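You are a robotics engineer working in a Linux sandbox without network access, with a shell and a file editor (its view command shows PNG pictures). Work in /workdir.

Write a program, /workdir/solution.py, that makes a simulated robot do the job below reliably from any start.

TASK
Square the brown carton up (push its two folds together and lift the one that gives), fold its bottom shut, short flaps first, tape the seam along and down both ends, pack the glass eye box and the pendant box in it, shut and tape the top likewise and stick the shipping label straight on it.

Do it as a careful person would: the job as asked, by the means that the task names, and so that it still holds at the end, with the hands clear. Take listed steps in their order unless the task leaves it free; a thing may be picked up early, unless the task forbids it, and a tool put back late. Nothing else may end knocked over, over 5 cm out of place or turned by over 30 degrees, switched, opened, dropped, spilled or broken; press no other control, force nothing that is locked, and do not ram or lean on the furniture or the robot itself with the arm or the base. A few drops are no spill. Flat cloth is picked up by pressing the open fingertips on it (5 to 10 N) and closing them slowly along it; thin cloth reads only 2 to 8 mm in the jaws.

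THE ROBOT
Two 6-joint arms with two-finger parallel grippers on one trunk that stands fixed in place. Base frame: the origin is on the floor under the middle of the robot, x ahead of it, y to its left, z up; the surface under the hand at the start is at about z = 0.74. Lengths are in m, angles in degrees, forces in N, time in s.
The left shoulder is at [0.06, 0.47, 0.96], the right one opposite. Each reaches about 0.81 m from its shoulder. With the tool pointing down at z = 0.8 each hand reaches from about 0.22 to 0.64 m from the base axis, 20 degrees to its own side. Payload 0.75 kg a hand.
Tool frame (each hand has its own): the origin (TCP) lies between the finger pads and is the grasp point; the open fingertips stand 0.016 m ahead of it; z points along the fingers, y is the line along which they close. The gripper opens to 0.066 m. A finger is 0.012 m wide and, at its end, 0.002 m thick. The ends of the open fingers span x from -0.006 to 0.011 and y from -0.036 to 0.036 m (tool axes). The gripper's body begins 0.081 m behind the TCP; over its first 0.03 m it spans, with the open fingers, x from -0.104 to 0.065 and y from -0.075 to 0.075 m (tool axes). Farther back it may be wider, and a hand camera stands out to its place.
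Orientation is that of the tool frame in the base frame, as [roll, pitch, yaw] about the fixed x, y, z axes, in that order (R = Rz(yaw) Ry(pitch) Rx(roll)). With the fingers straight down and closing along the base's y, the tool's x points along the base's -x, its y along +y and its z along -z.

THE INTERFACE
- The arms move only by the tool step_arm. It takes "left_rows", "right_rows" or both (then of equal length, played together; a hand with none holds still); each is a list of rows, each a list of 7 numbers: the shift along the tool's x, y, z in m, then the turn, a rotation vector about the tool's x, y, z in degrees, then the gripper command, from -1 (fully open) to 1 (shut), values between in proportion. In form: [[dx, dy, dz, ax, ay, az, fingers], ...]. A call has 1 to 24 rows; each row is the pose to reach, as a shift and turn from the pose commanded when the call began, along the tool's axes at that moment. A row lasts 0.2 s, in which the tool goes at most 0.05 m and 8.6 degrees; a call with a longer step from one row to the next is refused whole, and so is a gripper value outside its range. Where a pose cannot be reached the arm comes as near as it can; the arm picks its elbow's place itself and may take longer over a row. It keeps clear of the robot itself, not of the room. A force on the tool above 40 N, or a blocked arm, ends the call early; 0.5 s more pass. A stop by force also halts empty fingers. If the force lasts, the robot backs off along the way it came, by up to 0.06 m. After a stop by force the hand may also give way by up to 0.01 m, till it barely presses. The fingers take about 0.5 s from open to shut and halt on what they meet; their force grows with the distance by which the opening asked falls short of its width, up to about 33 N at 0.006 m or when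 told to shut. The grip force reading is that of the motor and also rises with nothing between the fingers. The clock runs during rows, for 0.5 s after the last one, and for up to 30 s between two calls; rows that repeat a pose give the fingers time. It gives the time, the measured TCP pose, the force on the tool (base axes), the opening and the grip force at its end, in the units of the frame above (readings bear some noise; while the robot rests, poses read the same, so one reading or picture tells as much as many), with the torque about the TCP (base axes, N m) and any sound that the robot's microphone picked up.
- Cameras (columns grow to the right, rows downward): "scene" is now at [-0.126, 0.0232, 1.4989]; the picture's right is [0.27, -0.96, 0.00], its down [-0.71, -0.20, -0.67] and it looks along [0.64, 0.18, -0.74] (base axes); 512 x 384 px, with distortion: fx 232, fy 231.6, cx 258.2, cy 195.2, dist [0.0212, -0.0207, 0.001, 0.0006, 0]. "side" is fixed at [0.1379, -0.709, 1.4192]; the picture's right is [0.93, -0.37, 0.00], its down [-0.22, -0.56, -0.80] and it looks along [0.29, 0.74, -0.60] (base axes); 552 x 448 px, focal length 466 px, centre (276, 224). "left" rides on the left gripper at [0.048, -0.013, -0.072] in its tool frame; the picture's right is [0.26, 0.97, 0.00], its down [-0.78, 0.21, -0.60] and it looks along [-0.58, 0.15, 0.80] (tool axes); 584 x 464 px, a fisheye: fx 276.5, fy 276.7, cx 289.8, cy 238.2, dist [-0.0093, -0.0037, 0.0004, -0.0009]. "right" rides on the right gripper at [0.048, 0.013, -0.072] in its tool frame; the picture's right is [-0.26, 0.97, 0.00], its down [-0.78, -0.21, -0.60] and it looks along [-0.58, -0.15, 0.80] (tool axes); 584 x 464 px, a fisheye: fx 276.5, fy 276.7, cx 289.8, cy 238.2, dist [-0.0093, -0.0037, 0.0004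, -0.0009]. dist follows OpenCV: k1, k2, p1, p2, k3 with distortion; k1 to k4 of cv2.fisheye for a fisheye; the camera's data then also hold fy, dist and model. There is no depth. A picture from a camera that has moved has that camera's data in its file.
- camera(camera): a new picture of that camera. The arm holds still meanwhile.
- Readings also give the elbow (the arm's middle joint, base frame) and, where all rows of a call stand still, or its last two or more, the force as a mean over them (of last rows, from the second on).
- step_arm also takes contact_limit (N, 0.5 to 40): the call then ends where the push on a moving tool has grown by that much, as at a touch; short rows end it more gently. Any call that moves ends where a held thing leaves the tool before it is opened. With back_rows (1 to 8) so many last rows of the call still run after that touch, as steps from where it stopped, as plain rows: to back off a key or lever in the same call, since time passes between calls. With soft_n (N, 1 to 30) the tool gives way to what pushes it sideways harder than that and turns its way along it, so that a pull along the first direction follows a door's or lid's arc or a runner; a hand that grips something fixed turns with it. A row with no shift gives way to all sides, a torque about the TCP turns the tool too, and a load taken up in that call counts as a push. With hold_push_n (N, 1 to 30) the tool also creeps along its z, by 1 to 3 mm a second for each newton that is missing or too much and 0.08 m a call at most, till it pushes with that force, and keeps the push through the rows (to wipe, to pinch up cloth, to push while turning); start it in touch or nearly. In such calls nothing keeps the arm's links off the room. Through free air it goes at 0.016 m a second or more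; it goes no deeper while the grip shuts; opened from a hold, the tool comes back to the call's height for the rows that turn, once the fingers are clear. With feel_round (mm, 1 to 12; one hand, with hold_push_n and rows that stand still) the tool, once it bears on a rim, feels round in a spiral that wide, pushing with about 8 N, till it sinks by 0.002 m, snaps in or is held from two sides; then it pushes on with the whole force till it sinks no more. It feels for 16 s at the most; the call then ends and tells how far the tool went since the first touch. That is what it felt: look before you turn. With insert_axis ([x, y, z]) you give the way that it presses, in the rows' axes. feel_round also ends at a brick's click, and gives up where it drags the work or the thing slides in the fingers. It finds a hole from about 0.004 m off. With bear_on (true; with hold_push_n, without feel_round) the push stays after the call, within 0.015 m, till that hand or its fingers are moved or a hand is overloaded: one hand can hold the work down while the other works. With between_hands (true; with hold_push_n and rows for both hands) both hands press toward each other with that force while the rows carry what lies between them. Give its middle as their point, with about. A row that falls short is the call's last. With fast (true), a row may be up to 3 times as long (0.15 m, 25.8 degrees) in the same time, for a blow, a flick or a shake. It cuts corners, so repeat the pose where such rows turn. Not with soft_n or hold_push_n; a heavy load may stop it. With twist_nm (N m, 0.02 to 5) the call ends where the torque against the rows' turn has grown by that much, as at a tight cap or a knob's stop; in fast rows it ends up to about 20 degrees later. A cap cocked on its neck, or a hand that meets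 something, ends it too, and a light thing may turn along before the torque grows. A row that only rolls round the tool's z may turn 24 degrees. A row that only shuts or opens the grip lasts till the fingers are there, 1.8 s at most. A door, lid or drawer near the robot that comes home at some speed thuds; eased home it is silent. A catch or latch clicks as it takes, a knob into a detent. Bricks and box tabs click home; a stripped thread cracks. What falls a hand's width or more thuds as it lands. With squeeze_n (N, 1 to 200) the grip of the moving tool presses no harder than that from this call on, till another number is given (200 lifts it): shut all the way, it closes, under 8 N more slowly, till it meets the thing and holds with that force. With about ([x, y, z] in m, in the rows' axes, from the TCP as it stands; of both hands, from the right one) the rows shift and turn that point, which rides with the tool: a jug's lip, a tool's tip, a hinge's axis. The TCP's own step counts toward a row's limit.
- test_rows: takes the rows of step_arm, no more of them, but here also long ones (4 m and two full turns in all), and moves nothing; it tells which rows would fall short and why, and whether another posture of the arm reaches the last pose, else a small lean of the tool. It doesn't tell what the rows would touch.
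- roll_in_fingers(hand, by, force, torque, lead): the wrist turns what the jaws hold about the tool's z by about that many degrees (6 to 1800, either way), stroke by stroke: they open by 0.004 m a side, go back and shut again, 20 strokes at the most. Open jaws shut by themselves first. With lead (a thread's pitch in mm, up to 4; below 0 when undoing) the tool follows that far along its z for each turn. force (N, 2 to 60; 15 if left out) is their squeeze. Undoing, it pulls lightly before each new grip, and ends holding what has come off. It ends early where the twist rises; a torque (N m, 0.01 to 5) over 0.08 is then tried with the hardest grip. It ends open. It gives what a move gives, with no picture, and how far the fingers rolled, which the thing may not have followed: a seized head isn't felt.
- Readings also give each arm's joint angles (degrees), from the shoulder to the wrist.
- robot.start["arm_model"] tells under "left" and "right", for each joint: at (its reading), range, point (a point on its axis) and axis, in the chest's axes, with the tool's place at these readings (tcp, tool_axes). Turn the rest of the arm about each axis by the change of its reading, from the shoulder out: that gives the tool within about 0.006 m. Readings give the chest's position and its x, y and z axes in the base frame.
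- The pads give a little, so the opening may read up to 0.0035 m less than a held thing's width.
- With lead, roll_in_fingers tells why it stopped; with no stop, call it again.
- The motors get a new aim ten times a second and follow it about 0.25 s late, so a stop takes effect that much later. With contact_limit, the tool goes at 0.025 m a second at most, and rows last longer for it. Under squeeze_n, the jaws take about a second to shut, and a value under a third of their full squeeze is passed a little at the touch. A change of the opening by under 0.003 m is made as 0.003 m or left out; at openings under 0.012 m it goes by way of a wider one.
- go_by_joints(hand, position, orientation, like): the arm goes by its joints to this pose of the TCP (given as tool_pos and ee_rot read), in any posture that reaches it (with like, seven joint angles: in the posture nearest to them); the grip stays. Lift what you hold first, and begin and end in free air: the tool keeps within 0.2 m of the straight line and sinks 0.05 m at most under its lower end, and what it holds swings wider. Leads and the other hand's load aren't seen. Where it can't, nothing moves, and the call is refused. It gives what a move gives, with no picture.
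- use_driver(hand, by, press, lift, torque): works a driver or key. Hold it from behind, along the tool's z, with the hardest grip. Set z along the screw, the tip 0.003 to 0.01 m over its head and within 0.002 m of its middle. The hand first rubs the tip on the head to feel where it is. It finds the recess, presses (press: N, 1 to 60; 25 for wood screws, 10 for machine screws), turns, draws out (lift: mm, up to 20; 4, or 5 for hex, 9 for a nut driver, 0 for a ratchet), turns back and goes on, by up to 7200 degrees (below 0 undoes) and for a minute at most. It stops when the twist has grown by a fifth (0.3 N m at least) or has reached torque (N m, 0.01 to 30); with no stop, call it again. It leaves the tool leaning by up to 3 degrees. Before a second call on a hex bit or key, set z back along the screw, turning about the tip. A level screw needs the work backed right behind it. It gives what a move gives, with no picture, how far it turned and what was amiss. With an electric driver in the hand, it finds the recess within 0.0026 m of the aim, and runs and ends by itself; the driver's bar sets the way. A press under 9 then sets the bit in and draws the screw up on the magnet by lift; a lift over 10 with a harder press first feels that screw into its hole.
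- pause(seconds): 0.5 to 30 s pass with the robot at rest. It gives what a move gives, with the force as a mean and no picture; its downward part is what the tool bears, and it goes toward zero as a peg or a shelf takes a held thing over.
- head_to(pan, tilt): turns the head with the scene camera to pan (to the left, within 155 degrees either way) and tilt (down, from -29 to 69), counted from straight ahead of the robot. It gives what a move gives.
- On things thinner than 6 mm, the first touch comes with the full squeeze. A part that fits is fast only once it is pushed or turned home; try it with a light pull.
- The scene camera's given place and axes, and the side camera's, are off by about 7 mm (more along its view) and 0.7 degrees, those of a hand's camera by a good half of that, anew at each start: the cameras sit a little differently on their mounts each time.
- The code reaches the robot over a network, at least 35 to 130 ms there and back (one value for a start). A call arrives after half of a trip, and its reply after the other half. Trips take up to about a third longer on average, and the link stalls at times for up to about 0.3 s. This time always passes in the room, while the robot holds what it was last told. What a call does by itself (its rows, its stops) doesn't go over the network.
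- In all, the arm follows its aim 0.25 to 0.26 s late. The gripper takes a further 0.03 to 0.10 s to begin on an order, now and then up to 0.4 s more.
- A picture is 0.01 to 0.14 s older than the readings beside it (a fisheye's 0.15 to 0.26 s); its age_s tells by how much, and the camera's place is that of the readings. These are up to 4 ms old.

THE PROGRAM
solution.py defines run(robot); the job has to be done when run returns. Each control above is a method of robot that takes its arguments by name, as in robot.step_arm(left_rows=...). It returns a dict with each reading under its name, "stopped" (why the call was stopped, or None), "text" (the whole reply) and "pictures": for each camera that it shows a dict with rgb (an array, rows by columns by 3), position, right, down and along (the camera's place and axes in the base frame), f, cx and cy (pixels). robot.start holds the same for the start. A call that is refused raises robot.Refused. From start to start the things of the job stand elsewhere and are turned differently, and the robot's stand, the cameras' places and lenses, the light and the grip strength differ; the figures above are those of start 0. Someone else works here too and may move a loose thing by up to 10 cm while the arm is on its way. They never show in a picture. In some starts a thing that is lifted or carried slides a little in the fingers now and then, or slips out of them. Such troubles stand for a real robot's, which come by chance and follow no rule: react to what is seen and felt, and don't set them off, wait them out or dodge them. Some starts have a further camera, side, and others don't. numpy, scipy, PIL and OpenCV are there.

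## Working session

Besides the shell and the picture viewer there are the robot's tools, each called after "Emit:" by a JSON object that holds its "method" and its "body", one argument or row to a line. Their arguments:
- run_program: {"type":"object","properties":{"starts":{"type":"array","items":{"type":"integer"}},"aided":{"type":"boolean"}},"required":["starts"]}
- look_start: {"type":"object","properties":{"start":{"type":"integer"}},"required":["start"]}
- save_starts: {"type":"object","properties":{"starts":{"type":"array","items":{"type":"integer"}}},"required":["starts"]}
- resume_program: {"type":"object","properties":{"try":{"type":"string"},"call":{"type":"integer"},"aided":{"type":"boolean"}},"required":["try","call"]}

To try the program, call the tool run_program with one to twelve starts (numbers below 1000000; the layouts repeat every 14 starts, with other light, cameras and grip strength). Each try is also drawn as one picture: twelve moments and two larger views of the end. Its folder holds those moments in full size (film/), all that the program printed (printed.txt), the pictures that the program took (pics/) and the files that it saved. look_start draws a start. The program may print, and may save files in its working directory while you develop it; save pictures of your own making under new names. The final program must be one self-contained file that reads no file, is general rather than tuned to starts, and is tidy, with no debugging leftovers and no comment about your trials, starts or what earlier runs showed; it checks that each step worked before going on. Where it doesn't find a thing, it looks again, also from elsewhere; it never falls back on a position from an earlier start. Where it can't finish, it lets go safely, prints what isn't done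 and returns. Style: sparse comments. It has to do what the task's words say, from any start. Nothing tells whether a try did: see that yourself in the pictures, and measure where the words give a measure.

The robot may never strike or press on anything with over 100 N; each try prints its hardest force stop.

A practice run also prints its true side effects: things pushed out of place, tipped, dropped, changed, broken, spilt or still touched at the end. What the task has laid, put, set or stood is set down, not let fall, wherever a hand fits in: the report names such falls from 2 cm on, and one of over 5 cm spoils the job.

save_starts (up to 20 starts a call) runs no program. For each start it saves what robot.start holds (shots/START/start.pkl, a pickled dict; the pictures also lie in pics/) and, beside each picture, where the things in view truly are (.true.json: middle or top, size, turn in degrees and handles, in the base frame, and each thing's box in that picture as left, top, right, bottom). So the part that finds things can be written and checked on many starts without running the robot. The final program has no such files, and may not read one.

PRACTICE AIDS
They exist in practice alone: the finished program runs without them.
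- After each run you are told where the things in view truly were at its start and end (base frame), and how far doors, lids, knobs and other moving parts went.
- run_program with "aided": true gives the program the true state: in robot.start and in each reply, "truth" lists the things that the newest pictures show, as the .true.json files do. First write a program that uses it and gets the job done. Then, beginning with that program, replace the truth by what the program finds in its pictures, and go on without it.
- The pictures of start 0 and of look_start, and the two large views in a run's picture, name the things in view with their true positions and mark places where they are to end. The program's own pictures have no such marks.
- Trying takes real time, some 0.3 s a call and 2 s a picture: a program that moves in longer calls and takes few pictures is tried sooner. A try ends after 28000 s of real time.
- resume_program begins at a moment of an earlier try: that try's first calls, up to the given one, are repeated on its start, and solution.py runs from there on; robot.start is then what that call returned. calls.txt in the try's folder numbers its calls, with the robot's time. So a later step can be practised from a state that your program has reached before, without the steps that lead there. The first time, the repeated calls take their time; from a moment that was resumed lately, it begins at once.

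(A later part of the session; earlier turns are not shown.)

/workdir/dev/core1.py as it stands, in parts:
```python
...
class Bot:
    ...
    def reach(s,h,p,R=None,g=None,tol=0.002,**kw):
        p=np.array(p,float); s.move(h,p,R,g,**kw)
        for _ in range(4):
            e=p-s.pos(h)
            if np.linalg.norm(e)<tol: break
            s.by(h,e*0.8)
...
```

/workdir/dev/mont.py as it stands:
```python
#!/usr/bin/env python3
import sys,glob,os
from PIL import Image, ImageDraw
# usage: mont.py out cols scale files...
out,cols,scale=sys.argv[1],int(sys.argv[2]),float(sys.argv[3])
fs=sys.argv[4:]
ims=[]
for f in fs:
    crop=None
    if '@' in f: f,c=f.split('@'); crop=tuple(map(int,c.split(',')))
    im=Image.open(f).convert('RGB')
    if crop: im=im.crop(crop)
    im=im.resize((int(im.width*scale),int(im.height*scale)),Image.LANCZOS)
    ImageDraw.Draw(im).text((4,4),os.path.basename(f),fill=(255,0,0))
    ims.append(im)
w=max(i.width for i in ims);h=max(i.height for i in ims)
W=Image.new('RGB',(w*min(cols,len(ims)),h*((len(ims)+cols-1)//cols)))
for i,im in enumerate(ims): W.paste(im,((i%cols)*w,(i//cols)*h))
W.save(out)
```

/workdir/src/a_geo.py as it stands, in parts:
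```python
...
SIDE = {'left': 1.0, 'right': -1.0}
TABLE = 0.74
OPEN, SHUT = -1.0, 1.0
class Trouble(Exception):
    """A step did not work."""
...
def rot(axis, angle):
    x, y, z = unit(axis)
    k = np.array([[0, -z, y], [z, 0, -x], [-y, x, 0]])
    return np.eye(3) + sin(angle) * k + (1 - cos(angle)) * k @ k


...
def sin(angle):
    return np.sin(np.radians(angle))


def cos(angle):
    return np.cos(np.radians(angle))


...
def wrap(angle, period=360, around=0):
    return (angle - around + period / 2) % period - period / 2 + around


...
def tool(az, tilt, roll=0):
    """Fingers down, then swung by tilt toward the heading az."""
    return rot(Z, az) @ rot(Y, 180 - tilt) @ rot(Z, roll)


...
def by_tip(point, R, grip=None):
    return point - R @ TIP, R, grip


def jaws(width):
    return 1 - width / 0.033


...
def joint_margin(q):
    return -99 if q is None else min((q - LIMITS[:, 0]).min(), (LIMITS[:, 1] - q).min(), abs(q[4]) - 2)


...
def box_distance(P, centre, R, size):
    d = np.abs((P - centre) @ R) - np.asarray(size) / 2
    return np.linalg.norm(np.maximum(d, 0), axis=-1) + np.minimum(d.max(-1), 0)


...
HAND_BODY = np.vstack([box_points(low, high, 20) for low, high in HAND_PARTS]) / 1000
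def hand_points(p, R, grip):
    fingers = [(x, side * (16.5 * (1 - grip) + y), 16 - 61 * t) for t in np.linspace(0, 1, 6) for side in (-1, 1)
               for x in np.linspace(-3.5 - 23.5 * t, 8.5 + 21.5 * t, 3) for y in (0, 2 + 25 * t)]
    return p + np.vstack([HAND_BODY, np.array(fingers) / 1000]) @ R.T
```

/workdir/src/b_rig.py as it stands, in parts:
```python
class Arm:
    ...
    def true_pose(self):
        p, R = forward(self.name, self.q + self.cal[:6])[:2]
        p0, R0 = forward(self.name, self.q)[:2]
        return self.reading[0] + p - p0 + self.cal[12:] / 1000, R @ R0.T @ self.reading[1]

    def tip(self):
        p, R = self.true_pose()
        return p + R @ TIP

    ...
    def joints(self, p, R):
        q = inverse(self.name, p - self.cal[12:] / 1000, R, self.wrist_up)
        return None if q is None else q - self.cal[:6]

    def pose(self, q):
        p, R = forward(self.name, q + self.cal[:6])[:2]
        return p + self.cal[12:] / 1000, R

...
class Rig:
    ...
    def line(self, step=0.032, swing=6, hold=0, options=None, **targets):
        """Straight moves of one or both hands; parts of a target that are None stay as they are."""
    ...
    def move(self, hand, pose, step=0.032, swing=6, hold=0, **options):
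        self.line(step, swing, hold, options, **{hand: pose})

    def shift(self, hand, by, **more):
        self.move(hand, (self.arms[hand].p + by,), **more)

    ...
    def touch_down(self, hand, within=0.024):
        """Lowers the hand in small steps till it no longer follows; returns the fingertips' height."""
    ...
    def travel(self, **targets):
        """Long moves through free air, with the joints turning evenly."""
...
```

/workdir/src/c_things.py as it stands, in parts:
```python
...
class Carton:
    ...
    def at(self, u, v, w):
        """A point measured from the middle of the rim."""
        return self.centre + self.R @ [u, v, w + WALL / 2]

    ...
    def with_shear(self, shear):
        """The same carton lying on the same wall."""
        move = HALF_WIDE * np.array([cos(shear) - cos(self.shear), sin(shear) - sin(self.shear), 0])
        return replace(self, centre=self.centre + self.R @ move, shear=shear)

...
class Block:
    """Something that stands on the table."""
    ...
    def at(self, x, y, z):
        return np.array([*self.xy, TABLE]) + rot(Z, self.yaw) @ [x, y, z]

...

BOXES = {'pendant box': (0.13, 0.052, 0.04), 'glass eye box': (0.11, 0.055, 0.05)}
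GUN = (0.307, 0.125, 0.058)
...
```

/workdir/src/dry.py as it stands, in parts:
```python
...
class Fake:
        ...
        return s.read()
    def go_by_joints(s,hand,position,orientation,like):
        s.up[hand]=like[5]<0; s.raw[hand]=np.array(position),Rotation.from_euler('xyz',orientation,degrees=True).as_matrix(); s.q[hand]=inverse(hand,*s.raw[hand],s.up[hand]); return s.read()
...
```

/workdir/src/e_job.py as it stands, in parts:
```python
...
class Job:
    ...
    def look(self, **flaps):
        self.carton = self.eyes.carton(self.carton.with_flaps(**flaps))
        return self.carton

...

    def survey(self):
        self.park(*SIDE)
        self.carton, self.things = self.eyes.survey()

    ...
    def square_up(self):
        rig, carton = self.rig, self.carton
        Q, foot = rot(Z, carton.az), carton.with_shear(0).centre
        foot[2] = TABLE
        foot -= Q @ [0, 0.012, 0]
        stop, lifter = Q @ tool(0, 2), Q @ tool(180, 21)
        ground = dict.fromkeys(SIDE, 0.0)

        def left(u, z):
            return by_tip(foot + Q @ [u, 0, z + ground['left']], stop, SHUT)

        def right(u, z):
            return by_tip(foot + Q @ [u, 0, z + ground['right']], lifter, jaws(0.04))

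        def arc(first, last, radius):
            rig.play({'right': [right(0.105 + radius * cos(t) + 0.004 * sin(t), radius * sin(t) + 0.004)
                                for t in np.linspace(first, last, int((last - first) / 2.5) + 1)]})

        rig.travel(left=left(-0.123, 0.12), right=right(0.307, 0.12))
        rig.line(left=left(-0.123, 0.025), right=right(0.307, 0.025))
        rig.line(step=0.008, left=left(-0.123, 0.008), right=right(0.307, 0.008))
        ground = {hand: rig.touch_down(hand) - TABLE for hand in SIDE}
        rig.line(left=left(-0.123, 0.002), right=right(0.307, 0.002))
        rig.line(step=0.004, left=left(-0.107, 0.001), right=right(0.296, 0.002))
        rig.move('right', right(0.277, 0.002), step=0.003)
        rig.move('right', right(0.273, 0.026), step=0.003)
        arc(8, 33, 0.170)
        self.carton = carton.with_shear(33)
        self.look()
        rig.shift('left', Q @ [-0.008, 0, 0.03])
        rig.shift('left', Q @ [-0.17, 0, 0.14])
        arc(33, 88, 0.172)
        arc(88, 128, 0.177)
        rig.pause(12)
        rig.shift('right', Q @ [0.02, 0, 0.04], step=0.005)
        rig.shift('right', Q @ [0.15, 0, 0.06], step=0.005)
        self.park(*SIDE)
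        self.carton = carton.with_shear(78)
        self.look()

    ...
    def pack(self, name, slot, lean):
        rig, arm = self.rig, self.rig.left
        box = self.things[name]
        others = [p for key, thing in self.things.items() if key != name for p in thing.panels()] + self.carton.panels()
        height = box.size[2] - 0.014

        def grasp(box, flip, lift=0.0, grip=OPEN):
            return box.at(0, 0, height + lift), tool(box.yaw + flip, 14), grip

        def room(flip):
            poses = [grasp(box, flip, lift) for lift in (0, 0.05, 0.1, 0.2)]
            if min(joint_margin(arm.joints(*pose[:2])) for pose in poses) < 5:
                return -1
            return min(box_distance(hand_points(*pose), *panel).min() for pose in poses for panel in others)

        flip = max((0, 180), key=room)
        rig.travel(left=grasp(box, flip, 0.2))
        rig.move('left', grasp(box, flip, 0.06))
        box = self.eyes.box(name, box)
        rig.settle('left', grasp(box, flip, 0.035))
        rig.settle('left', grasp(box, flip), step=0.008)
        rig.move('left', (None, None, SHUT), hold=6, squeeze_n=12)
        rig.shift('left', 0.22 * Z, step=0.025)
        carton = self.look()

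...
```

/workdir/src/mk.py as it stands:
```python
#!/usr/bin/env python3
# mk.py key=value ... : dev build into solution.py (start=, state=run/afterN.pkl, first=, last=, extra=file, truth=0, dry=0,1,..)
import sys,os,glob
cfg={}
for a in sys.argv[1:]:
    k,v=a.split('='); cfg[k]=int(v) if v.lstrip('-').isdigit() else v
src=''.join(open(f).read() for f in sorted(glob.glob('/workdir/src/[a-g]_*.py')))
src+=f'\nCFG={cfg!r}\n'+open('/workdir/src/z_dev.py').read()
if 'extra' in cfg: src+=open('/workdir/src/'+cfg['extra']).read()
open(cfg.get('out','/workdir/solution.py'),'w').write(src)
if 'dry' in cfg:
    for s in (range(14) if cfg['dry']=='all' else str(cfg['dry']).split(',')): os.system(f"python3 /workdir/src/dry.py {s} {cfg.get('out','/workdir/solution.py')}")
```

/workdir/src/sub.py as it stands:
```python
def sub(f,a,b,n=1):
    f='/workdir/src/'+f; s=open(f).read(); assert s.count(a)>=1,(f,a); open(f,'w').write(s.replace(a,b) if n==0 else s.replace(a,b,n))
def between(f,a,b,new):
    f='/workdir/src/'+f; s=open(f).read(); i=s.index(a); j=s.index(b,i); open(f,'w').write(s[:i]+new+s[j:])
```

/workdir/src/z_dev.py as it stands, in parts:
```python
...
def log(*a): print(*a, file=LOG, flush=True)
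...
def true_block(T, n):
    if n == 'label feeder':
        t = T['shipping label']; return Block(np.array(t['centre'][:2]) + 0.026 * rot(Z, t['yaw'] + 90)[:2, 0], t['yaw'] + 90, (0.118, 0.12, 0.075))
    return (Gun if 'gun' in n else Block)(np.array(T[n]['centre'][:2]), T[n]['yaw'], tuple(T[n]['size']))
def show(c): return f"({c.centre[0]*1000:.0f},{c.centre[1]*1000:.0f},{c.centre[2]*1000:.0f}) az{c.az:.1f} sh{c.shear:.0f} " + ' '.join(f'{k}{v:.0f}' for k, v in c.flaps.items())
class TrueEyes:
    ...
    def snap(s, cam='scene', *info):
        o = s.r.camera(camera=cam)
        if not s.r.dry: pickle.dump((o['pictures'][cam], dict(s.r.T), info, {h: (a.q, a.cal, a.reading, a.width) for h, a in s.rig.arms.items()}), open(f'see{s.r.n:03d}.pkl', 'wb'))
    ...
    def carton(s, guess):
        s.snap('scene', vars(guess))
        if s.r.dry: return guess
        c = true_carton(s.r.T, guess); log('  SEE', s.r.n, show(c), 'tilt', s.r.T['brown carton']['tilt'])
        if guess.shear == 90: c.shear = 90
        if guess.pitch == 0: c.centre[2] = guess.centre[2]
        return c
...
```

Emit:
{"method": "run_program", "body": {
  "starts": [0],
  "aided": true
}}

```text
start 0: the program ran to its end; ended at 62 s after 29 calls; force stops 0; side effects: none; picture: runs/053_start0/film.png
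truly, at the start (base frame, m): brown carton middle [0.412, -0.028, 0.742], turned -90.0 degrees; glass eye box middle [0.297, 0.156, 0.765], turned -52.0 degrees; brown carton inside top [0.375, -0.028, 0.836], turned -90.0 degrees; pendant box middle [0.402, 0.206, 0.76], turned 94.0 degrees; shipping label middle [0.51, 0.18, 0.815], turned -90.0 degrees; brown carton left bottom flap middle [0.326, -0.015, 0.749], turned to 0.0 degrees (shut 90.0, open 0.0); brown carton front bottom flap middle [0.322, -0.028, 0.742], turned to 0.0 degrees (shut 90.0, open 0.0); brown carton left wall middle [0.412, -0.015, 0.749], turned to 2.0 degrees (shut 90.0, open 0.0); brown carton back bottom flap middle [0.322, -0.212, 0.752], turned to 0.0 degrees (shut 90.0, open 0.0); brown carton back wall middle [0.412, -0.212, 0.752], turned to 178.0 degrees (shut 90.0, open 0.0); brown carton right bottom flap middle [0.326, -0.225, 0.745], turned to -0.0 degrees (shut 90.0, open 0.0); brown carton left top flap middle [0.498, -0.015, 0.749], turned to 0.0 degrees (shut 90.0, open 0.0); brown carton front top flap middle [0.502, -0.028, 0.742], turned to 0.0 degrees (shut 90.0, open 0.0); brown carton right wall middle [0.412, -0.225, 0.745], turned to 2.0 degrees (shut 90.0, open 0.0); brown carton back top flap middle [0.502, -0.212, 0.752], turned to 0.0 degrees (shut 90.0, open 0.0); brown carton right top flap middle [0.498, -0.225, 0.745], turned to -0.0 degrees (shut 90.0, open 0.0)
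truly, at the end (base frame, m): brown carton middle [0.413, 0.002, 0.742], turned -89.0 degrees; glass eye box middle [0.296, 0.164, 0.765], turned -51.0 degrees; brown carton inside top [0.376, 0.001, 0.836], turned -89.0 degrees; pendant box middle [0.402, 0.206, 0.76], turned 94.0 degrees; shipping label middle [0.51, 0.18, 0.815], turned -90.0 degrees; brown carton back bottom flap middle [0.326, -0.184, 0.752], turned to 0.2 degrees (shut 90.0, open 0.0); brown carton right bottom flap middle [0.33, -0.197, 0.745], turned to -0.0 degrees (shut 90.0, open 0.0); brown carton back wall middle [0.416, -0.183, 0.752], turned to 178.0 degrees (shut 90.0, open 0.0); red tape gun middle [0.474, -0.426, 0.769], turned 10.0 degrees; brown carton right wall middle [0.416, -0.196, 0.745], turned to 2.0 degrees (shut 90.0, open 0.0); brown carton right top flap middle [0.503, -0.194, 0.745], turned to 0.1 degrees (shut 90.0, open 0.0); brown carton back top flap middle [0.506, -0.181, 0.752], turned to 0.1 degrees (shut 90.0, open 0.0); label feeder middle [0.536, 0.18, 0.777], turned -90.0 degrees; brown carton left bottom flap middle [0.326, 0.013, 0.749], turned to 0.1 degrees (shut 90.0, open 0.0)
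truly, parts that move: brown carton left bottom flap turns from 90 (shut) to 0 (open) degrees: 0 at the start, 0 to 0.3 on the way, 0.1 at the end; brown carton front bottom flap turns from 90 (shut) to 0 (open) degrees: 0 at the start, 0 to 0 on the way, 0 at the end; brown carton left wall turns from 90 (shut) to 0 (open) degrees: 2 at the start, 2 to 2 on the way, 2 at the end; brown carton back bottom flap turns from 90 (shut) to 0 (open) degrees: 0 at the start, 0 to 0.2 on the way, 0.2 at the end; brown carton back wall turns from 90 (shut) to 0 (open) degrees: 178 at the start, 178 to 178 on the way, 178 at the end; brown carton right bottom flap turns from 90 (shut) to 0 (open) degrees: -0 at the start, -0 to -0 on the way, -0 at the end; brown carton left top flap turns from 90 (shut) to 0 (open) degrees: 0 at the start, 0 to 0.2 on the way, 0.2 at the end; brown carton front top flap turns from 90 (shut) to 0 (open) degrees: 0 at the start, 0 to 0.3 on the way, 0 at the end
```

```bash
cd /workdir; ./lg
```

```text
/workdir/runs/053_start0/
STEP 0 survey
3 4s l(300,330,1050) e1,0,0 r0 F2,-2,2 w65.9 r(300,-330,1050) e-1,0,2 r0 F3,1,2 w65.9  
SAVED after0 call 4
STEP 1 square_up
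5 7s l(400,93,876) e-2,-4,-1 r0 F-3,4,0 w0.0 r(400,-338,876) e-1,-1,1 r0 F-1,0,1 w40.0  
6 9s l(400,93,781) e-4,1,0 r0 F1,-1,1 w0.0 r(400,-338,781) e0,-2,2 r0 F2,0,1 w40.0  
7 10s l(400,93,764) e-5,2,-3 r1 F-3,3,2 w0.0 r(400,-338,764) e-1,0,1 r0 F-1,0,2 w40.0  
8 11s l(400,93,761) e-4,1,-1 r0 F-1,1,2 w0.0  
9 12s l(400,93,758) e-4,1,-2 r0 F-1,2,1 w0.0  
10 12s l(400,93,755) e-4,1,-1 r0 F-2,2,6 w0.0  
11 13s l(400,93,752) e-4,1,2 r0 F-8,8,13 w0.0  
12 14s r(400,-338,761) e-1,0,0 r0 F-4,-3,8 w39.7  
13 15s r(400,-338,758) e-1,0,3 r0 F-9,-2,18 w38.9  
14 16s l(400,93,756) e-5,2,-2 r1 F0,1,-2 w0.0 r(400,-338,763) e-2,-1,-2 r0 F1,0,-3 w40.0  
15 17s l(400,77,755) e1,1,0 r0 F-4,5,2 w0.0 r(400,-327,763) e6,0,3 r1 F-3,-2,1 w40.0  
16 19s r(400,-308,763) e6,-13,-1 r1 F-2,-8,1 w40.0  
17 22s r(400,-304,787) e6,-15,-1 r1 F0,-6,-3 w40.0  
18 24s r(400,-281,858) e10,-23,-2 r2 F0,-11,-1 w40.0  
  SEE 19 (418,-106,794) az-90.3 sh2 L0 R-0 F0 K0 tilt 14
20 25s l(400,85,785) e4,9,-6 r1 F3,-4,-2 w0.0  
21 27s l(400,255,925) e1,1,-3 r0 F4,-2,-1 w0.0  
22 33s r(400,-146,937) e0,-1,1 r0 F-4,-3,-2 w40.0  
23 37s r(400,-31,904) e2,-2,-1 r0 F-3,-5,0 w40.0  
25 52s r(400,-51,944) e-1,-1,-4 r0 F4,5,-1 w40.0  
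27 60s r(400,-201,1004) e0,0,-1 r0 F4,3,0 w40.0  
28 62s l(300,330,1050) e0,1,0 r0 F3,-1,1 w65.9 r(300,-330,1050) e1,-2,1 r0 F3,2,0 w65.9  
  SEE 29 (414,-90,747) az-89.2 sh2 L0 R-0 F0 K0 tilt 0
SAVED after1 call 29
STEP 2 <lambda>
ERROR Trouble('the left hand cannot reach [ 0.238 -0.058  0.869]') <lambda>:847 stand_up:529 travel:325
```

```bash
cd /workdir; cut -c1-140 runs/008_start1/log.txt | sed -n '15,26p'; python3 dev/mont.py tmp/m.png 3 1 runs/053_start0/film/0[3-5]*.png; ls runs/053_start0/film runs/053_start0/pics; head -c 600 runs/053_start0/calls.txt
```

```text
23 27 r [ 0.396 -0.265  0.84 ] e [  7 -23  -4] [-1  0 -2] F [  0 -10  -2] w 39.9
TRUTH 24 8 ([0.396, 0.003, 0.761], -90.0, 11) lb=0 fb=0 kb=0 rb=-0 lt=0 ft=0 kt=0 rt=-0 lw=2 kw=178 rw=2
25 30 r [ 0.395 -0.23   0.886] e [  7 -16  -1] [ 0  0 -2] F [ 0 -6  2] w 39.9
TRUTH 26 28 ([0.398, 0.002, 0.742], -90.0, 0) lb=-0 fb=0 kb=0 rb=-0 lt=-0 ft=0 kt=0 rt=-0 lw=44 kw=137 rw=44
27 32 r [ 0.394 -0.18   0.918] e [ 12 -14   7] [ 0 -1 -2] F [-2 -8  8] w 39.9
TRUTH 28 48 ([0.398, 0.001, 0.742], -90.0, 0) lb=-0 fb=0 kb=0 rb=-0 lt=0 ft=0 kt=0 rt=-0 lw=64 kw=116 rw=64
29 34 r [ 0.393 -0.123  0.93 ] e [12 -7 15] [ 2 -1 -2] F [-1 -4 14] w 39.9
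TRUTH 30 68 ([0.398, 0.001, 0.742], -90.0, 0) lb=-0 fb=0 kb=0 rb=-0 lt=0 ft=0 kt=0 rt=-0 lw=85 kw=95 rw=85
SAVED up call 30
31 37 r [ 0.395 -0.223  0.93 ] e [ 0 -3 -3] [0 1 0] F [ 4  2 -2] w 39.9
TRUTH 32 rel ([0.397, -0.005, 0.742], -89.0, 0) lb=-0 fb=0 kb=0 rb=-0 lt=0 ft=0 kt=0 rt=-0 lw=11 kw=169 rw=85
TRUTH 34 rel ([0.397, -0.005, 0.742], -89.0, 0) lb=-0 fb=0 kb=0 rb=-0 lt=0 ft=0 kt=0 rt=-0 lw=11 kw=169 rw=85
runs/053_start0/film:
00_0s.png
01_4s.png
02_10s.png
03_16s.png
04_22s.png
05_25s.png
06_25s.png
07_33s.png
08_49s.png
09_57s.png
10_62s.png
11_62s.png

runs/053_start0/pics:
000_left.json
000_left.png
000_right.json
000_right.png
000_scene.json
000_scene.png
000_side.json
000_side.png
004_scene.json
004_scene.png
022_scene.json
022_scene.png
035_scene.json
035_scene.png
1 0.8 s go_by_joints
2 1.6 s go_by_joints
3 4.3 s step_arm
4 4.4 s camera
5 7.4 s step_arm
6 8.6 s step_arm
7 9.8 s step_arm
8 10.7 s step_arm
9 11.5 s step_arm
10 12.3 s step_arm
11 13.1 s step_arm
12 13.9 s step_arm
13 14.7 s step_arm
14 15.5 s step_arm
15 17.1 s step_arm
16 19.2 s step_arm
17 21.6 s step_arm
18 24.4 s step_arm
19 24.6 s camera
20 25.4 s step_arm
21 27.4 s step_arm
22 32.6 s step_arm
23 36.7 s step_arm
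24 49.3 s pause
25 51.7 s step_arm
26 57.2 s step_arm
27 59.6 s step_arm
28 62.0 s step_arm
29 62.1 s camera
```

```bash
cd /workdir/src && python3 - <<'EOF'
from sub import *
sub('c_things.py','''BOXES = {''','''class Feeder(Block):
    """Placed by the label, which sticks out over its near edge."""

    def panels(self):
        return [(self.at(0.026, 0, 0.0375), rot(Z, self.yaw), (0.118, 0.12, 0.075)),
                (self.at(0, 0, 0.074), rot(Z, self.yaw), (*self.size[:2], 0.002))]


LABEL = (0.114, 0.092, 0.075)
BOXES = {''')
sub('z_dev.py',"return Block(np.array(t['centre'][:2]) + 0.026 * rot(Z, t['yaw'] + 90)[:2, 0], t['yaw'] + 90, (0.118, 0.12, 0.075))","return Feeder(np.array(t['centre'][:2]), t['yaw'] + 90, LABEL)")
sub('e_job.py','    def survey(self):','''    def room(self, hand, poses, carton, skip=None):
        """The least gap between the hand and the things at these poses; negative if out of reach."""
        arm = self.rig.arms[hand]
        if min(joint_margin(arm.joints(*pose[:2])) for pose in poses) < 5:
            return -1
        points = np.vstack([hand_points(*pose) for pose in poses])
        panels = [panel for name, thing in self.things.items() if name != skip for panel in thing.panels()]
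        gaps = [box_distance(points, *panel).min() for panel in panels]
        body = np.vstack([pose[0] + HAND_BODY @ pose[1].T for pose in poses])
        return min(gaps + [box_distance(body, *panel).min() for panel in carton.panels()])

    def survey(self):''')
between('e_job.py','        foot -= Q @ [0, 0.012, 0]','        ground = dict','''        foot -= Q @ [0, 0.01, 0]

        def roomiest(hand, u, choices):
            """The first choice that has room enough, else the best."""
            return max(choices, key=lambda R: min(0.012, self.room(
                hand, [by_tip(foot + Q @ [v, 0, 0], R, jaws(0.04 * (hand == 'right'))) for v in u],
                carton.with_shear(52) if hand == 'left' else carton)))

        stop = roomiest('left', (-0.123, -0.107), [Q @ tool(az, tilt) for tilt in (16, 12, 20) for az in (0, -15, -30, 15, -45)])
        lifter = roomiest('right', (0.307,), [Q @ tool(180, tilt) for tilt in (21, 18, 15)])
''')
between('e_job.py',"        arc(8, 33, 0.170)","        arc(88, 128","""        arc(8, 40, 0.170)
        for angle in (48, 56):
            arc(angle - 8, angle, 0.170)
            self.carton = carton.with_shear(angle)
            self.look()
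            if np.linalg.norm(rig.right.true_pose()[0] - rig.right.p) < 0.026:
                break
        rig.shift('left', Q @ [-0.008, 0, 0.03])
        rig.shift('left', Q @ [-0.17, 0, 0.14])
        arc(angle, 88, 0.174)
""")
sub('e_job.py',"""        others = [p for key, thing in self.things.items() if key != name for p in thing.panels()] + self.carton.panels()
""","")
between('e_job.py',"        def room(flip):","        rig.travel(left=grasp(box, flip, 0.2))","""        flip = max((0, 180), key=lambda flip: self.room('left', [grasp(box, flip, z) for z in (0, 0.05, 0.1, 0.2)], self.carton, name))
""")
sub('z_dev.py',"        if guess.shear == 90: c.shear = 90","        if abs(c.shear - guess.shear) > 25 or abs(wrap(s.r.T['brown carton']['tilt'] - 90 + guess.pitch, 180)) > 25: raise Trouble('DEV: carton off')\n        if guess.shear == 90: c.shear = 90")
EOF
python3 mk.py start=0 last=8 dry=0
```

```text
[0] calls 118 t 196 
  1:square_up: L table=-15@10, L feeder=0@10, R table=-10@10, L pendant box=5@10, R gun=8@10 
  2:<lambda>: L platform=8@29, R platform=9@29 
  3:fold_short_flaps: hands=12@57 
  5:to_tape_spot: hands=4@80 
  6:take_gun: R table=-5@98
```

Emit:
{"method": "run_program", "body": {
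  "starts": [0],
  "aided": true
}}

```text
start 0: the program ran to its end; ended at 26 s after 20 calls; force stops 0; side effects: carton right is still touched; carton left is still touched; picture: runs/054_start0/film.png
truly, at the start (base frame, m): brown carton middle [0.412, -0.028, 0.742], turned -90.0 degrees; glass eye box middle [0.297, 0.156, 0.765], turned -52.0 degrees; brown carton inside top [0.375, -0.028, 0.836], turned -90.0 degrees; pendant box middle [0.402, 0.206, 0.76], turned 94.0 degrees; shipping label middle [0.51, 0.18, 0.815], turned -90.0 degrees; brown carton left bottom flap middle [0.326, -0.015, 0.749], turned to 0.0 degrees (shut 90.0, open 0.0); brown carton front bottom flap middle [0.322, -0.028, 0.742], turned to 0.0 degrees (shut 90.0, open 0.0); brown carton left wall middle [0.412, -0.015, 0.749], turned to 2.0 degrees (shut 90.0, open 0.0); brown carton back bottom flap middle [0.322, -0.212, 0.752], turned to 0.0 degrees (shut 90.0, open 0.0); brown carton back wall middle [0.412, -0.212, 0.752], turned to 178.0 degrees (shut 90.0, open 0.0); brown carton right bottom flap middle [0.326, -0.225, 0.745], turned to -0.0 degrees (shut 90.0, open 0.0); brown carton left top flap middle [0.498, -0.015, 0.749], turned to 0.0 degrees (shut 90.0, open 0.0); brown carton front top flap middle [0.502, -0.028, 0.742], turned to 0.0 degrees (shut 90.0, open 0.0); brown carton right wall middle [0.412, -0.225, 0.745], turned to 2.0 degrees (shut 90.0, open 0.0); brown carton back top flap middle [0.502, -0.212, 0.752], turned to 0.0 degrees (shut 90.0, open 0.0); brown carton right top flap middle [0.498, -0.225, 0.745], turned to -0.0 degrees (shut 90.0, open 0.0)
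truly, at the end (base frame, m): brown carton middle [0.423, -0.012, 0.777], turned -89.0 degrees; glass eye box middle [0.297, 0.156, 0.765], turned -52.0 degrees; brown carton inside top [0.385, 0.019, 0.865], turned -89.0 degrees; pendant box middle [0.402, 0.206, 0.76], turned 94.0 degrees; shipping label middle [0.51, 0.18, 0.815], turned -90.0 degrees; brown carton left wall middle [0.422, 0.003, 0.779], turned to 2.0 degrees (shut 90.0, open 0.0); brown carton right wall middle [0.427, -0.197, 0.846], turned to 2.0 degrees (shut 90.0, open 0.0); brown carton back wall middle [0.426, -0.183, 0.848], turned to 178.0 degrees (shut 90.0, open 0.0); brown carton left bottom flap middle [0.336, 0.001, 0.779], turned to 0.0 degrees (shut 90.0, open 0.0); brown carton right bottom flap middle [0.34, -0.199, 0.845], turned to -0.0 degrees (shut 90.0, open 0.0); brown carton left top flap middle [0.509, 0.004, 0.779], turned to 0.0 degrees (shut 90.0, open 0.0); brown carton front bottom flap middle [0.333, -0.014, 0.777], turned to -0.0 degrees (shut 90.0, open 0.0); brown carton right top flap middle [0.513, -0.195, 0.845], turned to -0.0 degrees (shut 90.0, open 0.0); brown carton back bottom flap middle [0.336, -0.184, 0.848], turned to 0.0 degrees (shut 90.0, open 0.0); brown carton front top flap middle [0.513, -0.01, 0.777], turned to 0.0 degrees (shut 90.0, open 0.0); brown carton back top flap middle [0.516, -0.181, 0.848], turned to 0.0 degrees (shut 90.0, open 0.0)
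truly, parts that move: brown carton left bottom flap turns from 90 (shut) to 0 (open) degrees: 0 at the start, 0 to 0 on the way, 0 at the end; brown carton front bottom flap turns from 90 (shut) to 0 (open) degrees: 0 at the start, 0 to 0 on the way, -0 at the end; brown carton left wall turns from 90 (shut) to 0 (open) degrees: 2 at the start, 2 to 2 on the way, 2 at the end; brown carton back bottom flap turns from 90 (shut) to 0 (open) degrees: 0 at the start, 0 to 0 on the way, 0 at the end; brown carton back wall turns from 90 (shut) to 0 (open) degrees: 178 at the start, 178 to 178 on the way, 178 at the end; brown carton right bottom flap turns from 90 (shut) to 0 (open) degrees: -0 at the start, -0 to -0 on the way, -0 at the end; brown carton left top flap turns from 90 (shut) to 0 (open) degrees: 0 at the start, 0 to 0 on the way, 0 at the end; brown carton front top flap turns from 90 (shut) to 0 (open) degrees: 0 at the start, 0 to 0 on the way, 0 at the end
```

```bash
cd /workdir; ./lg | tail -n +15
```

```text
14 16s l(402,96,758) e-5,2,-2 r1 F0,0,-2 w0.0 r(402,-337,763) e-1,0,-1 r0 F3,1,-3 w40.0  
15 17s l(402,80,757) e0,1,0 r0 F-3,3,2 w0.0 r(402,-326,763) e3,0,1 r0 F-3,-2,0 w40.0  
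16 19s r(402,-307,763) e5,-11,0 r1 F-2,-6,1 w40.0  
17 22s r(402,-303,787) e6,-12,-1 r1 F-1,-6,-4 w40.0  
18 25s r(402,-268,874) e13,-30,-2 r2 F-1,-13,1 w40.2  
19 26s r(402,-251,891) e18,-39,1 r2 F-2,-18,3 w40.2  
  SEE 20 (424,-97,812) az-88.6 sh2 L0 R-0 F-0 K0 tilt 19
ERROR Trouble('DEV: carton off') square_up:540 look:473 carton:942
```

```bash
cd /workdir/src && cat > x1.py <<'EOF'
def extra(job):
    rig=job.rig; r=rig.robot
    def now(tag):
        job.eyes.snap(); t=r.T; log('   ',tag,'sh',t['brown carton left wall']['now'],'tilt',t['brown carton']['tilt']); return t['brown carton left wall']['now']
    for name,lt,rt,rz,lift in (('R30',16,30,0.007,0.015),('Ljaw',None,21,0.002,0.015),('both',None,30,0.007,0.015),('both high',None,30,0.007,0.05)):
        now(name); c=r.T['brown carton']; Q=rot(Z,c['yaw']); foot=np.array([*c['centre'][:2],TABLE])-Q@[0,0.005,0]
        RL=Q@tool(-15,lt) if lt else Q@rot(Y,-12)@tool(90,0); RR=Q@tool(180,rt); g={'left':0,'right':0}
        L=lambda u,z: by_tip(foot+Q@[u,0,z+g['left']]+(0 if lt else -0.033*RL[:,1]),RL,SHUT if lt else OPEN)
        R=lambda u,z: by_tip(foot+Q@[u,0,z+g['right']],RR,jaws(0.04))
        rig.travel(left=L(-0.12,0.06),right=R(0.305,0.06)); rig.line(step=0.015,left=L(-0.12,0.008),right=R(0.305,0.01))
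        g={h:rig.touch_down(h)-TABLE for h in SIDE}
        if not lt: g['left']-=0.033*sin(12)
        lz=0.001 if lt else 0.0035
        rig.line(left=L(-0.12,lz),right=R(0.305,rz-0.003)); rig.line(step=0.004,left=L(-0.103,lz),right=R(0.277,rz-0.003))
        rig.move('right',R(0.275,rz+lift),step=0.003)
        for u in (0.262,0.25,0.238):
            rig.line(step=0.004,right=R(u,rz+lift),left=L(-0.103+(0.275-u)*0.2,lz))
            if now(u)>4 and not r.dry: return
        rig.move('right',R(0.277,rz+lift),step=0.008); rig.move('right',R(0.277,rz),step=0.005); rig.line(left=L(-0.12,0.005),right=R(0.305,0.01)); rig.line(left=L(-0.12,0.06),right=R(0.305,0.06))
EOF
python3 mk.py start=0 state=054_start0/after0.pkl last=0 extra=x1.py dry=0
```

```text
[0] calls 76 t 92 
  : L feeder=-0@11, R gun=-3@64, L table=-17@10, L pendant box=-2@10, R table=-10@28
```

Emit:
{"method": "resume_program", "body": {
  "try": "054_start0",
  "call": 4,
  "aided": true
}}

```text
start 0: the program ran to its end; ended at 21 s after 14 calls; force stops 0; side effects: carton is still touched; carton right is still touched; carton back is still touched; carton left is still touched; picture: runs/055_start0/film.png
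truly, at the start (base frame, m): brown carton middle [0.412, -0.028, 0.742], turned -90.0 degrees; glass eye box middle [0.297, 0.156, 0.765], turned -52.0 degrees; brown carton inside top [0.375, -0.028, 0.836], turned -90.0 degrees; pendant box middle [0.402, 0.206, 0.76], turned 94.0 degrees; shipping label middle [0.51, 0.18, 0.815], turned -90.0 degrees; brown carton left bottom flap middle [0.326, -0.015, 0.749], turned to 0.0 degrees (shut 90.0, open 0.0); brown carton front bottom flap middle [0.322, -0.028, 0.742], turned to 0.0 degrees (shut 90.0, open 0.0); brown carton left wall middle [0.412, -0.015, 0.749], turned to 2.0 degrees (shut 90.0, open 0.0); brown carton back bottom flap middle [0.322, -0.212, 0.752], turned to 0.0 degrees (shut 90.0, open 0.0); brown carton back wall middle [0.412, -0.212, 0.752], turned to 178.0 degrees (shut 90.0, open 0.0); brown carton right bottom flap middle [0.326, -0.225, 0.745], turned to -0.0 degrees (shut 90.0, open 0.0); brown carton left top flap middle [0.498, -0.015, 0.749], turned to 0.0 degrees (shut 90.0, open 0.0); brown carton front top flap middle [0.502, -0.028, 0.742], turned to 0.0 degrees (shut 90.0, open 0.0); brown carton right wall middle [0.412, -0.225, 0.745], turned to 2.0 degrees (shut 90.0, open 0.0); brown carton back top flap middle [0.502, -0.212, 0.752], turned to 0.0 degrees (shut 90.0, open 0.0); brown carton right top flap middle [0.498, -0.225, 0.745], turned to -0.0 degrees (shut 90.0, open 0.0)
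truly, at the end (base frame, m): brown carton middle [0.418, -0.022, 0.742], turned -91.0 degrees; glass eye box middle [0.297, 0.156, 0.765], turned -52.0 degrees; brown carton inside top [0.381, -0.021, 0.836], turned -91.0 degrees; pendant box middle [0.402, 0.206, 0.76], turned 94.0 degrees; shipping label middle [0.51, 0.18, 0.815], turned -90.0 degrees; brown carton left wall middle [0.419, -0.008, 0.757], turned to 7.3 degrees (shut 90.0, open 0.0); brown carton right wall middle [0.414, -0.219, 0.754], turned to 7.3 degrees (shut 90.0, open 0.0); brown carton back wall middle [0.414, -0.205, 0.769], turned to 172.7 degrees (shut 90.0, open 0.0); red tape gun middle [0.474, -0.426, 0.769], turned 10.0 degrees; brown carton left bottom flap middle [0.333, -0.006, 0.757], turned to 0.0 degrees (shut 90.0, open 0.0); brown carton right top flap middle [0.5, -0.221, 0.753], turned to -0.0 degrees (shut 90.0, open 0.0); brown carton left top flap middle [0.505, -0.01, 0.757], turned to 0.0 degrees (shut 90.0, open 0.0); brown carton right bottom flap middle [0.328, -0.217, 0.753], turned to -0.0 degrees (shut 90.0, open 0.0); brown carton back top flap middle [0.504, -0.207, 0.769], turned to 0.0 degrees (shut 90.0, open 0.0); brown carton front bottom flap middle [0.328, -0.02, 0.742], turned to 0.0 degrees (shut 90.0, open 0.0); brown carton front top flap middle [0.509, -0.024, 0.742], turned to 0.0 degrees (shut 90.0, open 0.0)
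truly, parts that move: brown carton left bottom flap turns from 90 (shut) to 0 (open) degrees: 0 at the start, 0 to 0 on the way, 0 at the end; brown carton front bottom flap turns from 90 (shut) to 0 (open) degrees: 0 at the start, 0 to 0 on the way, 0 at the end; brown carton left wall turns from 90 (shut) to 0 (open) degrees: 2 at the start, 2 to 7.3 on the way, 7.3 at the end; brown carton back bottom flap turns from 90 (shut) to 0 (open) degrees: 0 at the start, 0 to 0 on the way, 0 at the end; brown carton back wall turns from 90 (shut) to 0 (open) degrees: 178 at the start, 172.7 to 178 on the way, 172.7 at the end; brown carton right bottom flap turns from 90 (shut) to 0 (open) degrees: -0 at the start, -0 to -0 on the way, -0 at the end; brown carton left top flap turns from 90 (shut) to 0 (open) degrees: 0 at the start, 0 to 0 on the way, 0 at the end; brown carton front top flap turns from 90 (shut) to 0 (open) degrees: 0 at the start, 0 to 0 on the way, 0 at the end
```

```bash
cd /workdir; ./lg | grep -B2 " sh \|ERR" | grep -v "^--"
```

```text
/workdir/runs/055_start0/
    R30 sh 2.0 tilt 0
16 19s r(407,-309,784) e10,-14,1 r2 F3,-5,-3 w40.0  
17 21s r(407,-296,784) e13,-24,-1 r3 F-3,-12,1 w40.0 l(408,74,757) e9,13,-1 r1 F-5,13,6 w0.0  
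    0.262 sh 7.3 tilt 0
```

```bash
cd /workdir/src && python3 - <<'EOF'
from sub import *
between('e_job.py',"        rig.line(left=left(-0.123, 0.002)","        arc(88, 128","""
        def diagonal():
            return np.linalg.norm(rig.right.tip() - rig.left.tip())

        for push, height in ((0.04, 0.005), (0.048, 0.003), (0.056, 0.007)):
            rig.line(step=0.008, left=left(-0.12, 0.002), right=right(0.305, height))
            rig.line(step=0.004, left=left(-0.103, 0.001), right=right(0.277, height))
            rig.move('right', right(0.275, 0.022), step=0.003)
            self.look()
            rig.line(step=0.004, left=left(-0.1, 0.001), right=right(0.295 - 0.7 * push, 0.022))
            self.look()
            rig.line(step=0.004, left=left(-0.097, 0.001), right=right(0.295 - push, 0.022))
            self.look()
            flat = diagonal()
            rig.line(step=0.006, left=left(-0.103, 0.001), right=right(0.105 + 0.172 * cos(20), 0.172 * sin(20) + 0.004))
            arc(20, 36, 0.172)
            if diagonal() < flat - 0.007:
                break
            rig.move('right', right(0.277, height), step=0.008)
        else:
            raise Trouble('the carton does not open')
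        self.carton = carton.with_shear(36)
        self.look()
        rig.shift('left', Q @ [-0.015, 0, 0.03], step=0.01)
        rig.shift('left', Q @ [-0.17, 0, 0.14])
        arc(36, 88, 0.174)
""")
sub('e_job.py','carton.with_shear(52)','carton.with_shear(42)')
sub('z_dev.py',"f\"({c.centre[0]*1000:.0f},{c.centre[1]*1000:.0f},{c.centre[2]*1000:.0f}) az{c.az:.1f} sh{c.shear:.0f} \"","f\"({c.centre[0]*1000:.0f},{c.centre[1]*1000:.0f},{c.centre[2]*1000:.0f}) az{c.az:.1f} sh{c.shear:.1f} \"")
sub('dry.py',"    def go_by_joints","    def go_by_joints")
EOF
python3 mk.py start=0 state=054_start0/after0.pkl last=8 dry=0
```

```text
ERROR 1:square_up Trouble('the carton does not open') square_up:552
[0] calls 42 t 61 
  1:square_up: L table=-14@16, L feeder=-1@21, R table=-10@31, L pendant box=7@8
```

Emit:
{"method": "resume_program", "body": {
  "try": "054_start0",
  "call": 4,
  "aided": true
}}

```text
start 0: the program ran to its end; ended at 87 s after 43 calls; force stops 0; side effects: none; picture: runs/056_start0/film.png
truly, at the start (base frame, m): brown carton middle [0.412, -0.028, 0.742], turned -90.0 degrees; glass eye box middle [0.297, 0.156, 0.765], turned -52.0 degrees; brown carton inside top [0.375, -0.028, 0.836], turned -90.0 degrees; pendant box middle [0.402, 0.206, 0.76], turned 94.0 degrees; shipping label middle [0.51, 0.18, 0.815], turned -90.0 degrees; brown carton left bottom flap middle [0.326, -0.015, 0.749], turned to 0.0 degrees (shut 90.0, open 0.0); brown carton front bottom flap middle [0.322, -0.028, 0.742], turned to 0.0 degrees (shut 90.0, open 0.0); brown carton left wall middle [0.412, -0.015, 0.749], turned to 2.0 degrees (shut 90.0, open 0.0); brown carton back bottom flap middle [0.322, -0.212, 0.752], turned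 to 0.0 degrees (shut 90.0, open 0.0); brown carton back wall middle [0.412, -0.212, 0.752], turned to 178.0 degrees (shut 90.0, open 0.0); brown carton right bottom flap middle [0.326, -0.225, 0.745], turned to -0.0 degrees (shut 90.0, open 0.0); brown carton left top flap middle [0.498, -0.015, 0.749], turned to 0.0 degrees (shut 90.0, open 0.0); brown carton front top flap middle [0.502, -0.028, 0.742], turned to 0.0 degrees (shut 90.0, open 0.0); brown carton right wall middle [0.412, -0.225, 0.745], turned to 2.0 degrees (shut 90.0, open 0.0); brown carton back top flap middle [0.502, -0.212, 0.752], turned to 0.0 degrees (shut 90.0, open 0.0); brown carton right top flap middle [0.498, -0.225, 0.745], turned to -0.0 degrees (shut 90.0, open 0.0)
truly, at the end (base frame, m): brown carton middle [0.404, -0.008, 0.764], turned -102.0 degrees; glass eye box middle [0.293, 0.175, 0.765], turned -53.0 degrees; brown carton inside top [0.364, -0.02, 0.856], turned -102.0 degrees; pendant box middle [0.402, 0.206, 0.76], turned 94.0 degrees; shipping label middle [0.51, 0.18, 0.815], turned -90.0 degrees; brown carton back bottom flap middle [0.29, -0.115, 0.901], turned to 0.7 degrees (shut 90.0, open 0.0); brown carton left bottom flap middle [0.328, 0.048, 0.856], turned to 0.4 degrees (shut 90.0, open 0.0); brown carton back wall middle [0.378, -0.134, 0.901], turned to 121.5 degrees (shut 90.0, open 0.0); brown carton right bottom flap middle [0.285, -0.155, 0.809], turned to 0.6 degrees (shut 90.0, open 0.0); brown carton left wall middle [0.412, 0.031, 0.856], turned to 58.5 degrees (shut 90.0, open 0.0); brown carton front bottom flap middle [0.316, 0.01, 0.764], turned to 0.1 degrees (shut 90.0, open 0.0); brown carton right wall middle [0.37, -0.173, 0.809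], turned to 58.5 degrees (shut 90.0, open 0.0); brown carton back top flap middle [0.466, -0.152, 0.901], turned to 0.0 degrees (shut 90.0, open 0.0); brown carton left top flap middle [0.496, 0.012, 0.855], turned to 1.4 degrees (shut 90.0, open 0.0); brown carton right top flap middle [0.454, -0.19, 0.809], turned to 0.3 degrees (shut 90.0, open 0.0); brown carton front top flap middle [0.492, -0.027, 0.765], turned to 1.2 degrees (shut 90.0, open 0.0)
truly, parts that move: brown carton left bottom flap turns from 90 (shut) to 0 (open) degrees: 0 at the start, -1.5 to 0.6 on the way, 0.4 at the end; brown carton front bottom flap turns from 90 (shut) to 0 (open) degrees: 0 at the start, 0 to 0.1 on the way, 0.1 at the end; brown carton left wall turns from 90 (shut) to 0 (open) degrees: 2 at the start, 2 to 132.2 on the way, 58.5 at the end; brown carton back bottom flap turns from 90 (shut) to 0 (open) degrees: 0 at the start, 0 to 0.7 on the way, 0.7 at the end; brown carton back wall turns from 90 (shut) to 0 (open) degrees: 178 at the start, 47.8 to 178 on the way, 121.5 at the end; brown carton right bottom flap turns from 90 (shut) to 0 (open) degrees: -0 at the start, -0.1 to 0.6 on the way, 0.6 at the end; brown carton left top flap turns from 90 (shut) to 0 (open) degrees: 0 at the start, -0.1 to 1.9 on the way, 1.4 at the end; brown carton front top flap turns from 90 (shut) to 0 (open) degrees: 0 at the start, 0 to 1.2 on the way, 1.2 at the end
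```

```bash
cd /workdir; ./lg | tail -n +11
```

```text
13 14s r(402,-337,758) e-1,-1,3 r0 F-5,-2,13 w38.9  
14 15s l(402,93,758) e2,-1,4 r1 F0,1,-1 w0.0 r(402,-335,766) e-3,0,-2 r0 F0,-1,-3 w40.0  
15 17s l(402,76,757) e7,9,-1 r1 F-3,9,3 w0.0 r(402,-307,766) e6,-13,0 r1 F-3,-8,2 w40.0  
16 19s r(402,-305,783) e6,-13,-1 r1 F0,-7,-3 w40.0  
  SEE 17 (432,-116,754) az-90.8 sh2.0 L0 R-0 F0 K0 tilt 2
18 20s l(402,73,757) e12,14,-1 r2 F-4,12,4 w0.0 r(402,-297,783) e8,-19,0 r1 F-2,-11,2 w40.2  
  SEE 19 (434,-114,755) az-90.8 sh6.6 L0 R-0 F0 K0 tilt 0
20 22s l(402,70,757) e17,22,-1 r2 F-5,13,6 w0.0 r(402,-285,783) e9,-27,-3 r2 F-4,-15,2 w40.2  
  SEE 21 (438,-110,754) az-91.4 sh5.8 L0 R-0 F0 K0 tilt 1
22 24s l(402,76,757) e14,14,-1 r2 F6,0,0 w0.0 r(402,-296,824) e6,-11,-1 r2 F0,-4,-2 w40.0  
23 26s r(402,-276,866) e10,-18,-2 r2 F0,-7,-1 w40.2  
24 30s r(402,-307,766) e3,-8,-1 r2 F1,-5,4 w40.0  
25 31s l(402,93,758) e-1,-1,-2 r0 F3,-4,-2 w0.0 r(402,-335,764) e3,0,-1 r0 F4,0,-3 w40.0  
26 33s l(402,76,757) e6,8,0 r1 F-6,12,5 w0.0 r(402,-307,764) e7,-13,-1 r2 F-5,-8,2 w40.0  
27 35s r(402,-305,783) e6,-13,0 r2 F-1,-6,-4 w40.0  
  SEE 28 (444,-115,757) az-87.5 sh8.4 L0 R0 F0 K0 tilt 0
29 37s l(402,73,757) e10,13,0 r1 F-5,12,7 w0.0 r(402,-291,783) e9,-25,-2 r2 F-4,-14,2 w40.2  
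  SEE 30 (448,-114,756) az-87.6 sh7.8 L0 R0 F0 K0 tilt 0
31 38s l(402,70,757) e16,19,0 r2 F-6,16,9 w0.0 r(402,-277,783) e13,-36,-4 r2 F-4,-18,2 w40.2  
  SEE 32 (452,-110,756) az-88.1 sh7.3 L0 R-0 F0 K1 tilt 0
33 41s l(402,76,757) e14,15,-1 r2 F5,0,-2 w0.0 r(402,-296,824) e2,-7,-2 r1 F4,-1,-3 w40.0  
34 43s r(402,-276,866) e4,-9,0 r1 F1,-4,-2 w40.0  
  SEE 35 (448,-96,799) az-88.9 sh32.1 L0 R0 F0 K1 tilt 2
36 44s l(402,91,787) e3,8,-7 r1 F3,-1,-3 w0.0  
37 46s l(402,261,927) e6,-1,0 r0 F4,-2,0 w0.0  
38 51s r(402,-145,939) e1,-3,2 r0 F-4,-5,3 w40.2  
39 55s r(402,-29,904) e1,-3,0 r1 F-4,-6,-1 w40.0  
41 70s r(402,-49,944) e0,-1,-4 r1 F4,5,0 w40.0  
43 78s r(402,-199,1004) e0,0,-2 r0 F4,3,0 w40.0  
44 81s l(300,330,1050) e0,-1,-1 r0 F3,-1,1 w65.9 r(300,-330,1050) e-1,-1,1 r0 F2,2,1 w65.9  
  SEE 45 (391,-71,832) az-101.6 sh58.5 L0 R1 F0 K1 tilt 12
SAVED after1 call 45
STEP 2 <lambda>
47 87s l(233,32,1014) e-2,0,0 r1 F0,2,1 w51.8 r(190,-177,1014) e0,-1,1 r0 F1,1,2 w52.1  
47 87s l(233,32,1014) e-2,0,0 r1 F0,2,1 w51.8 r(190,-177,1014) e0,-1,1 r0 F1,1,2 w52.1  
ERROR Trouble('the right hand cannot reach [ 0.197 -0.177  0.922]') <lambda>:884 stand_up:574 line:281 play:914 play:257 commands:194
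```

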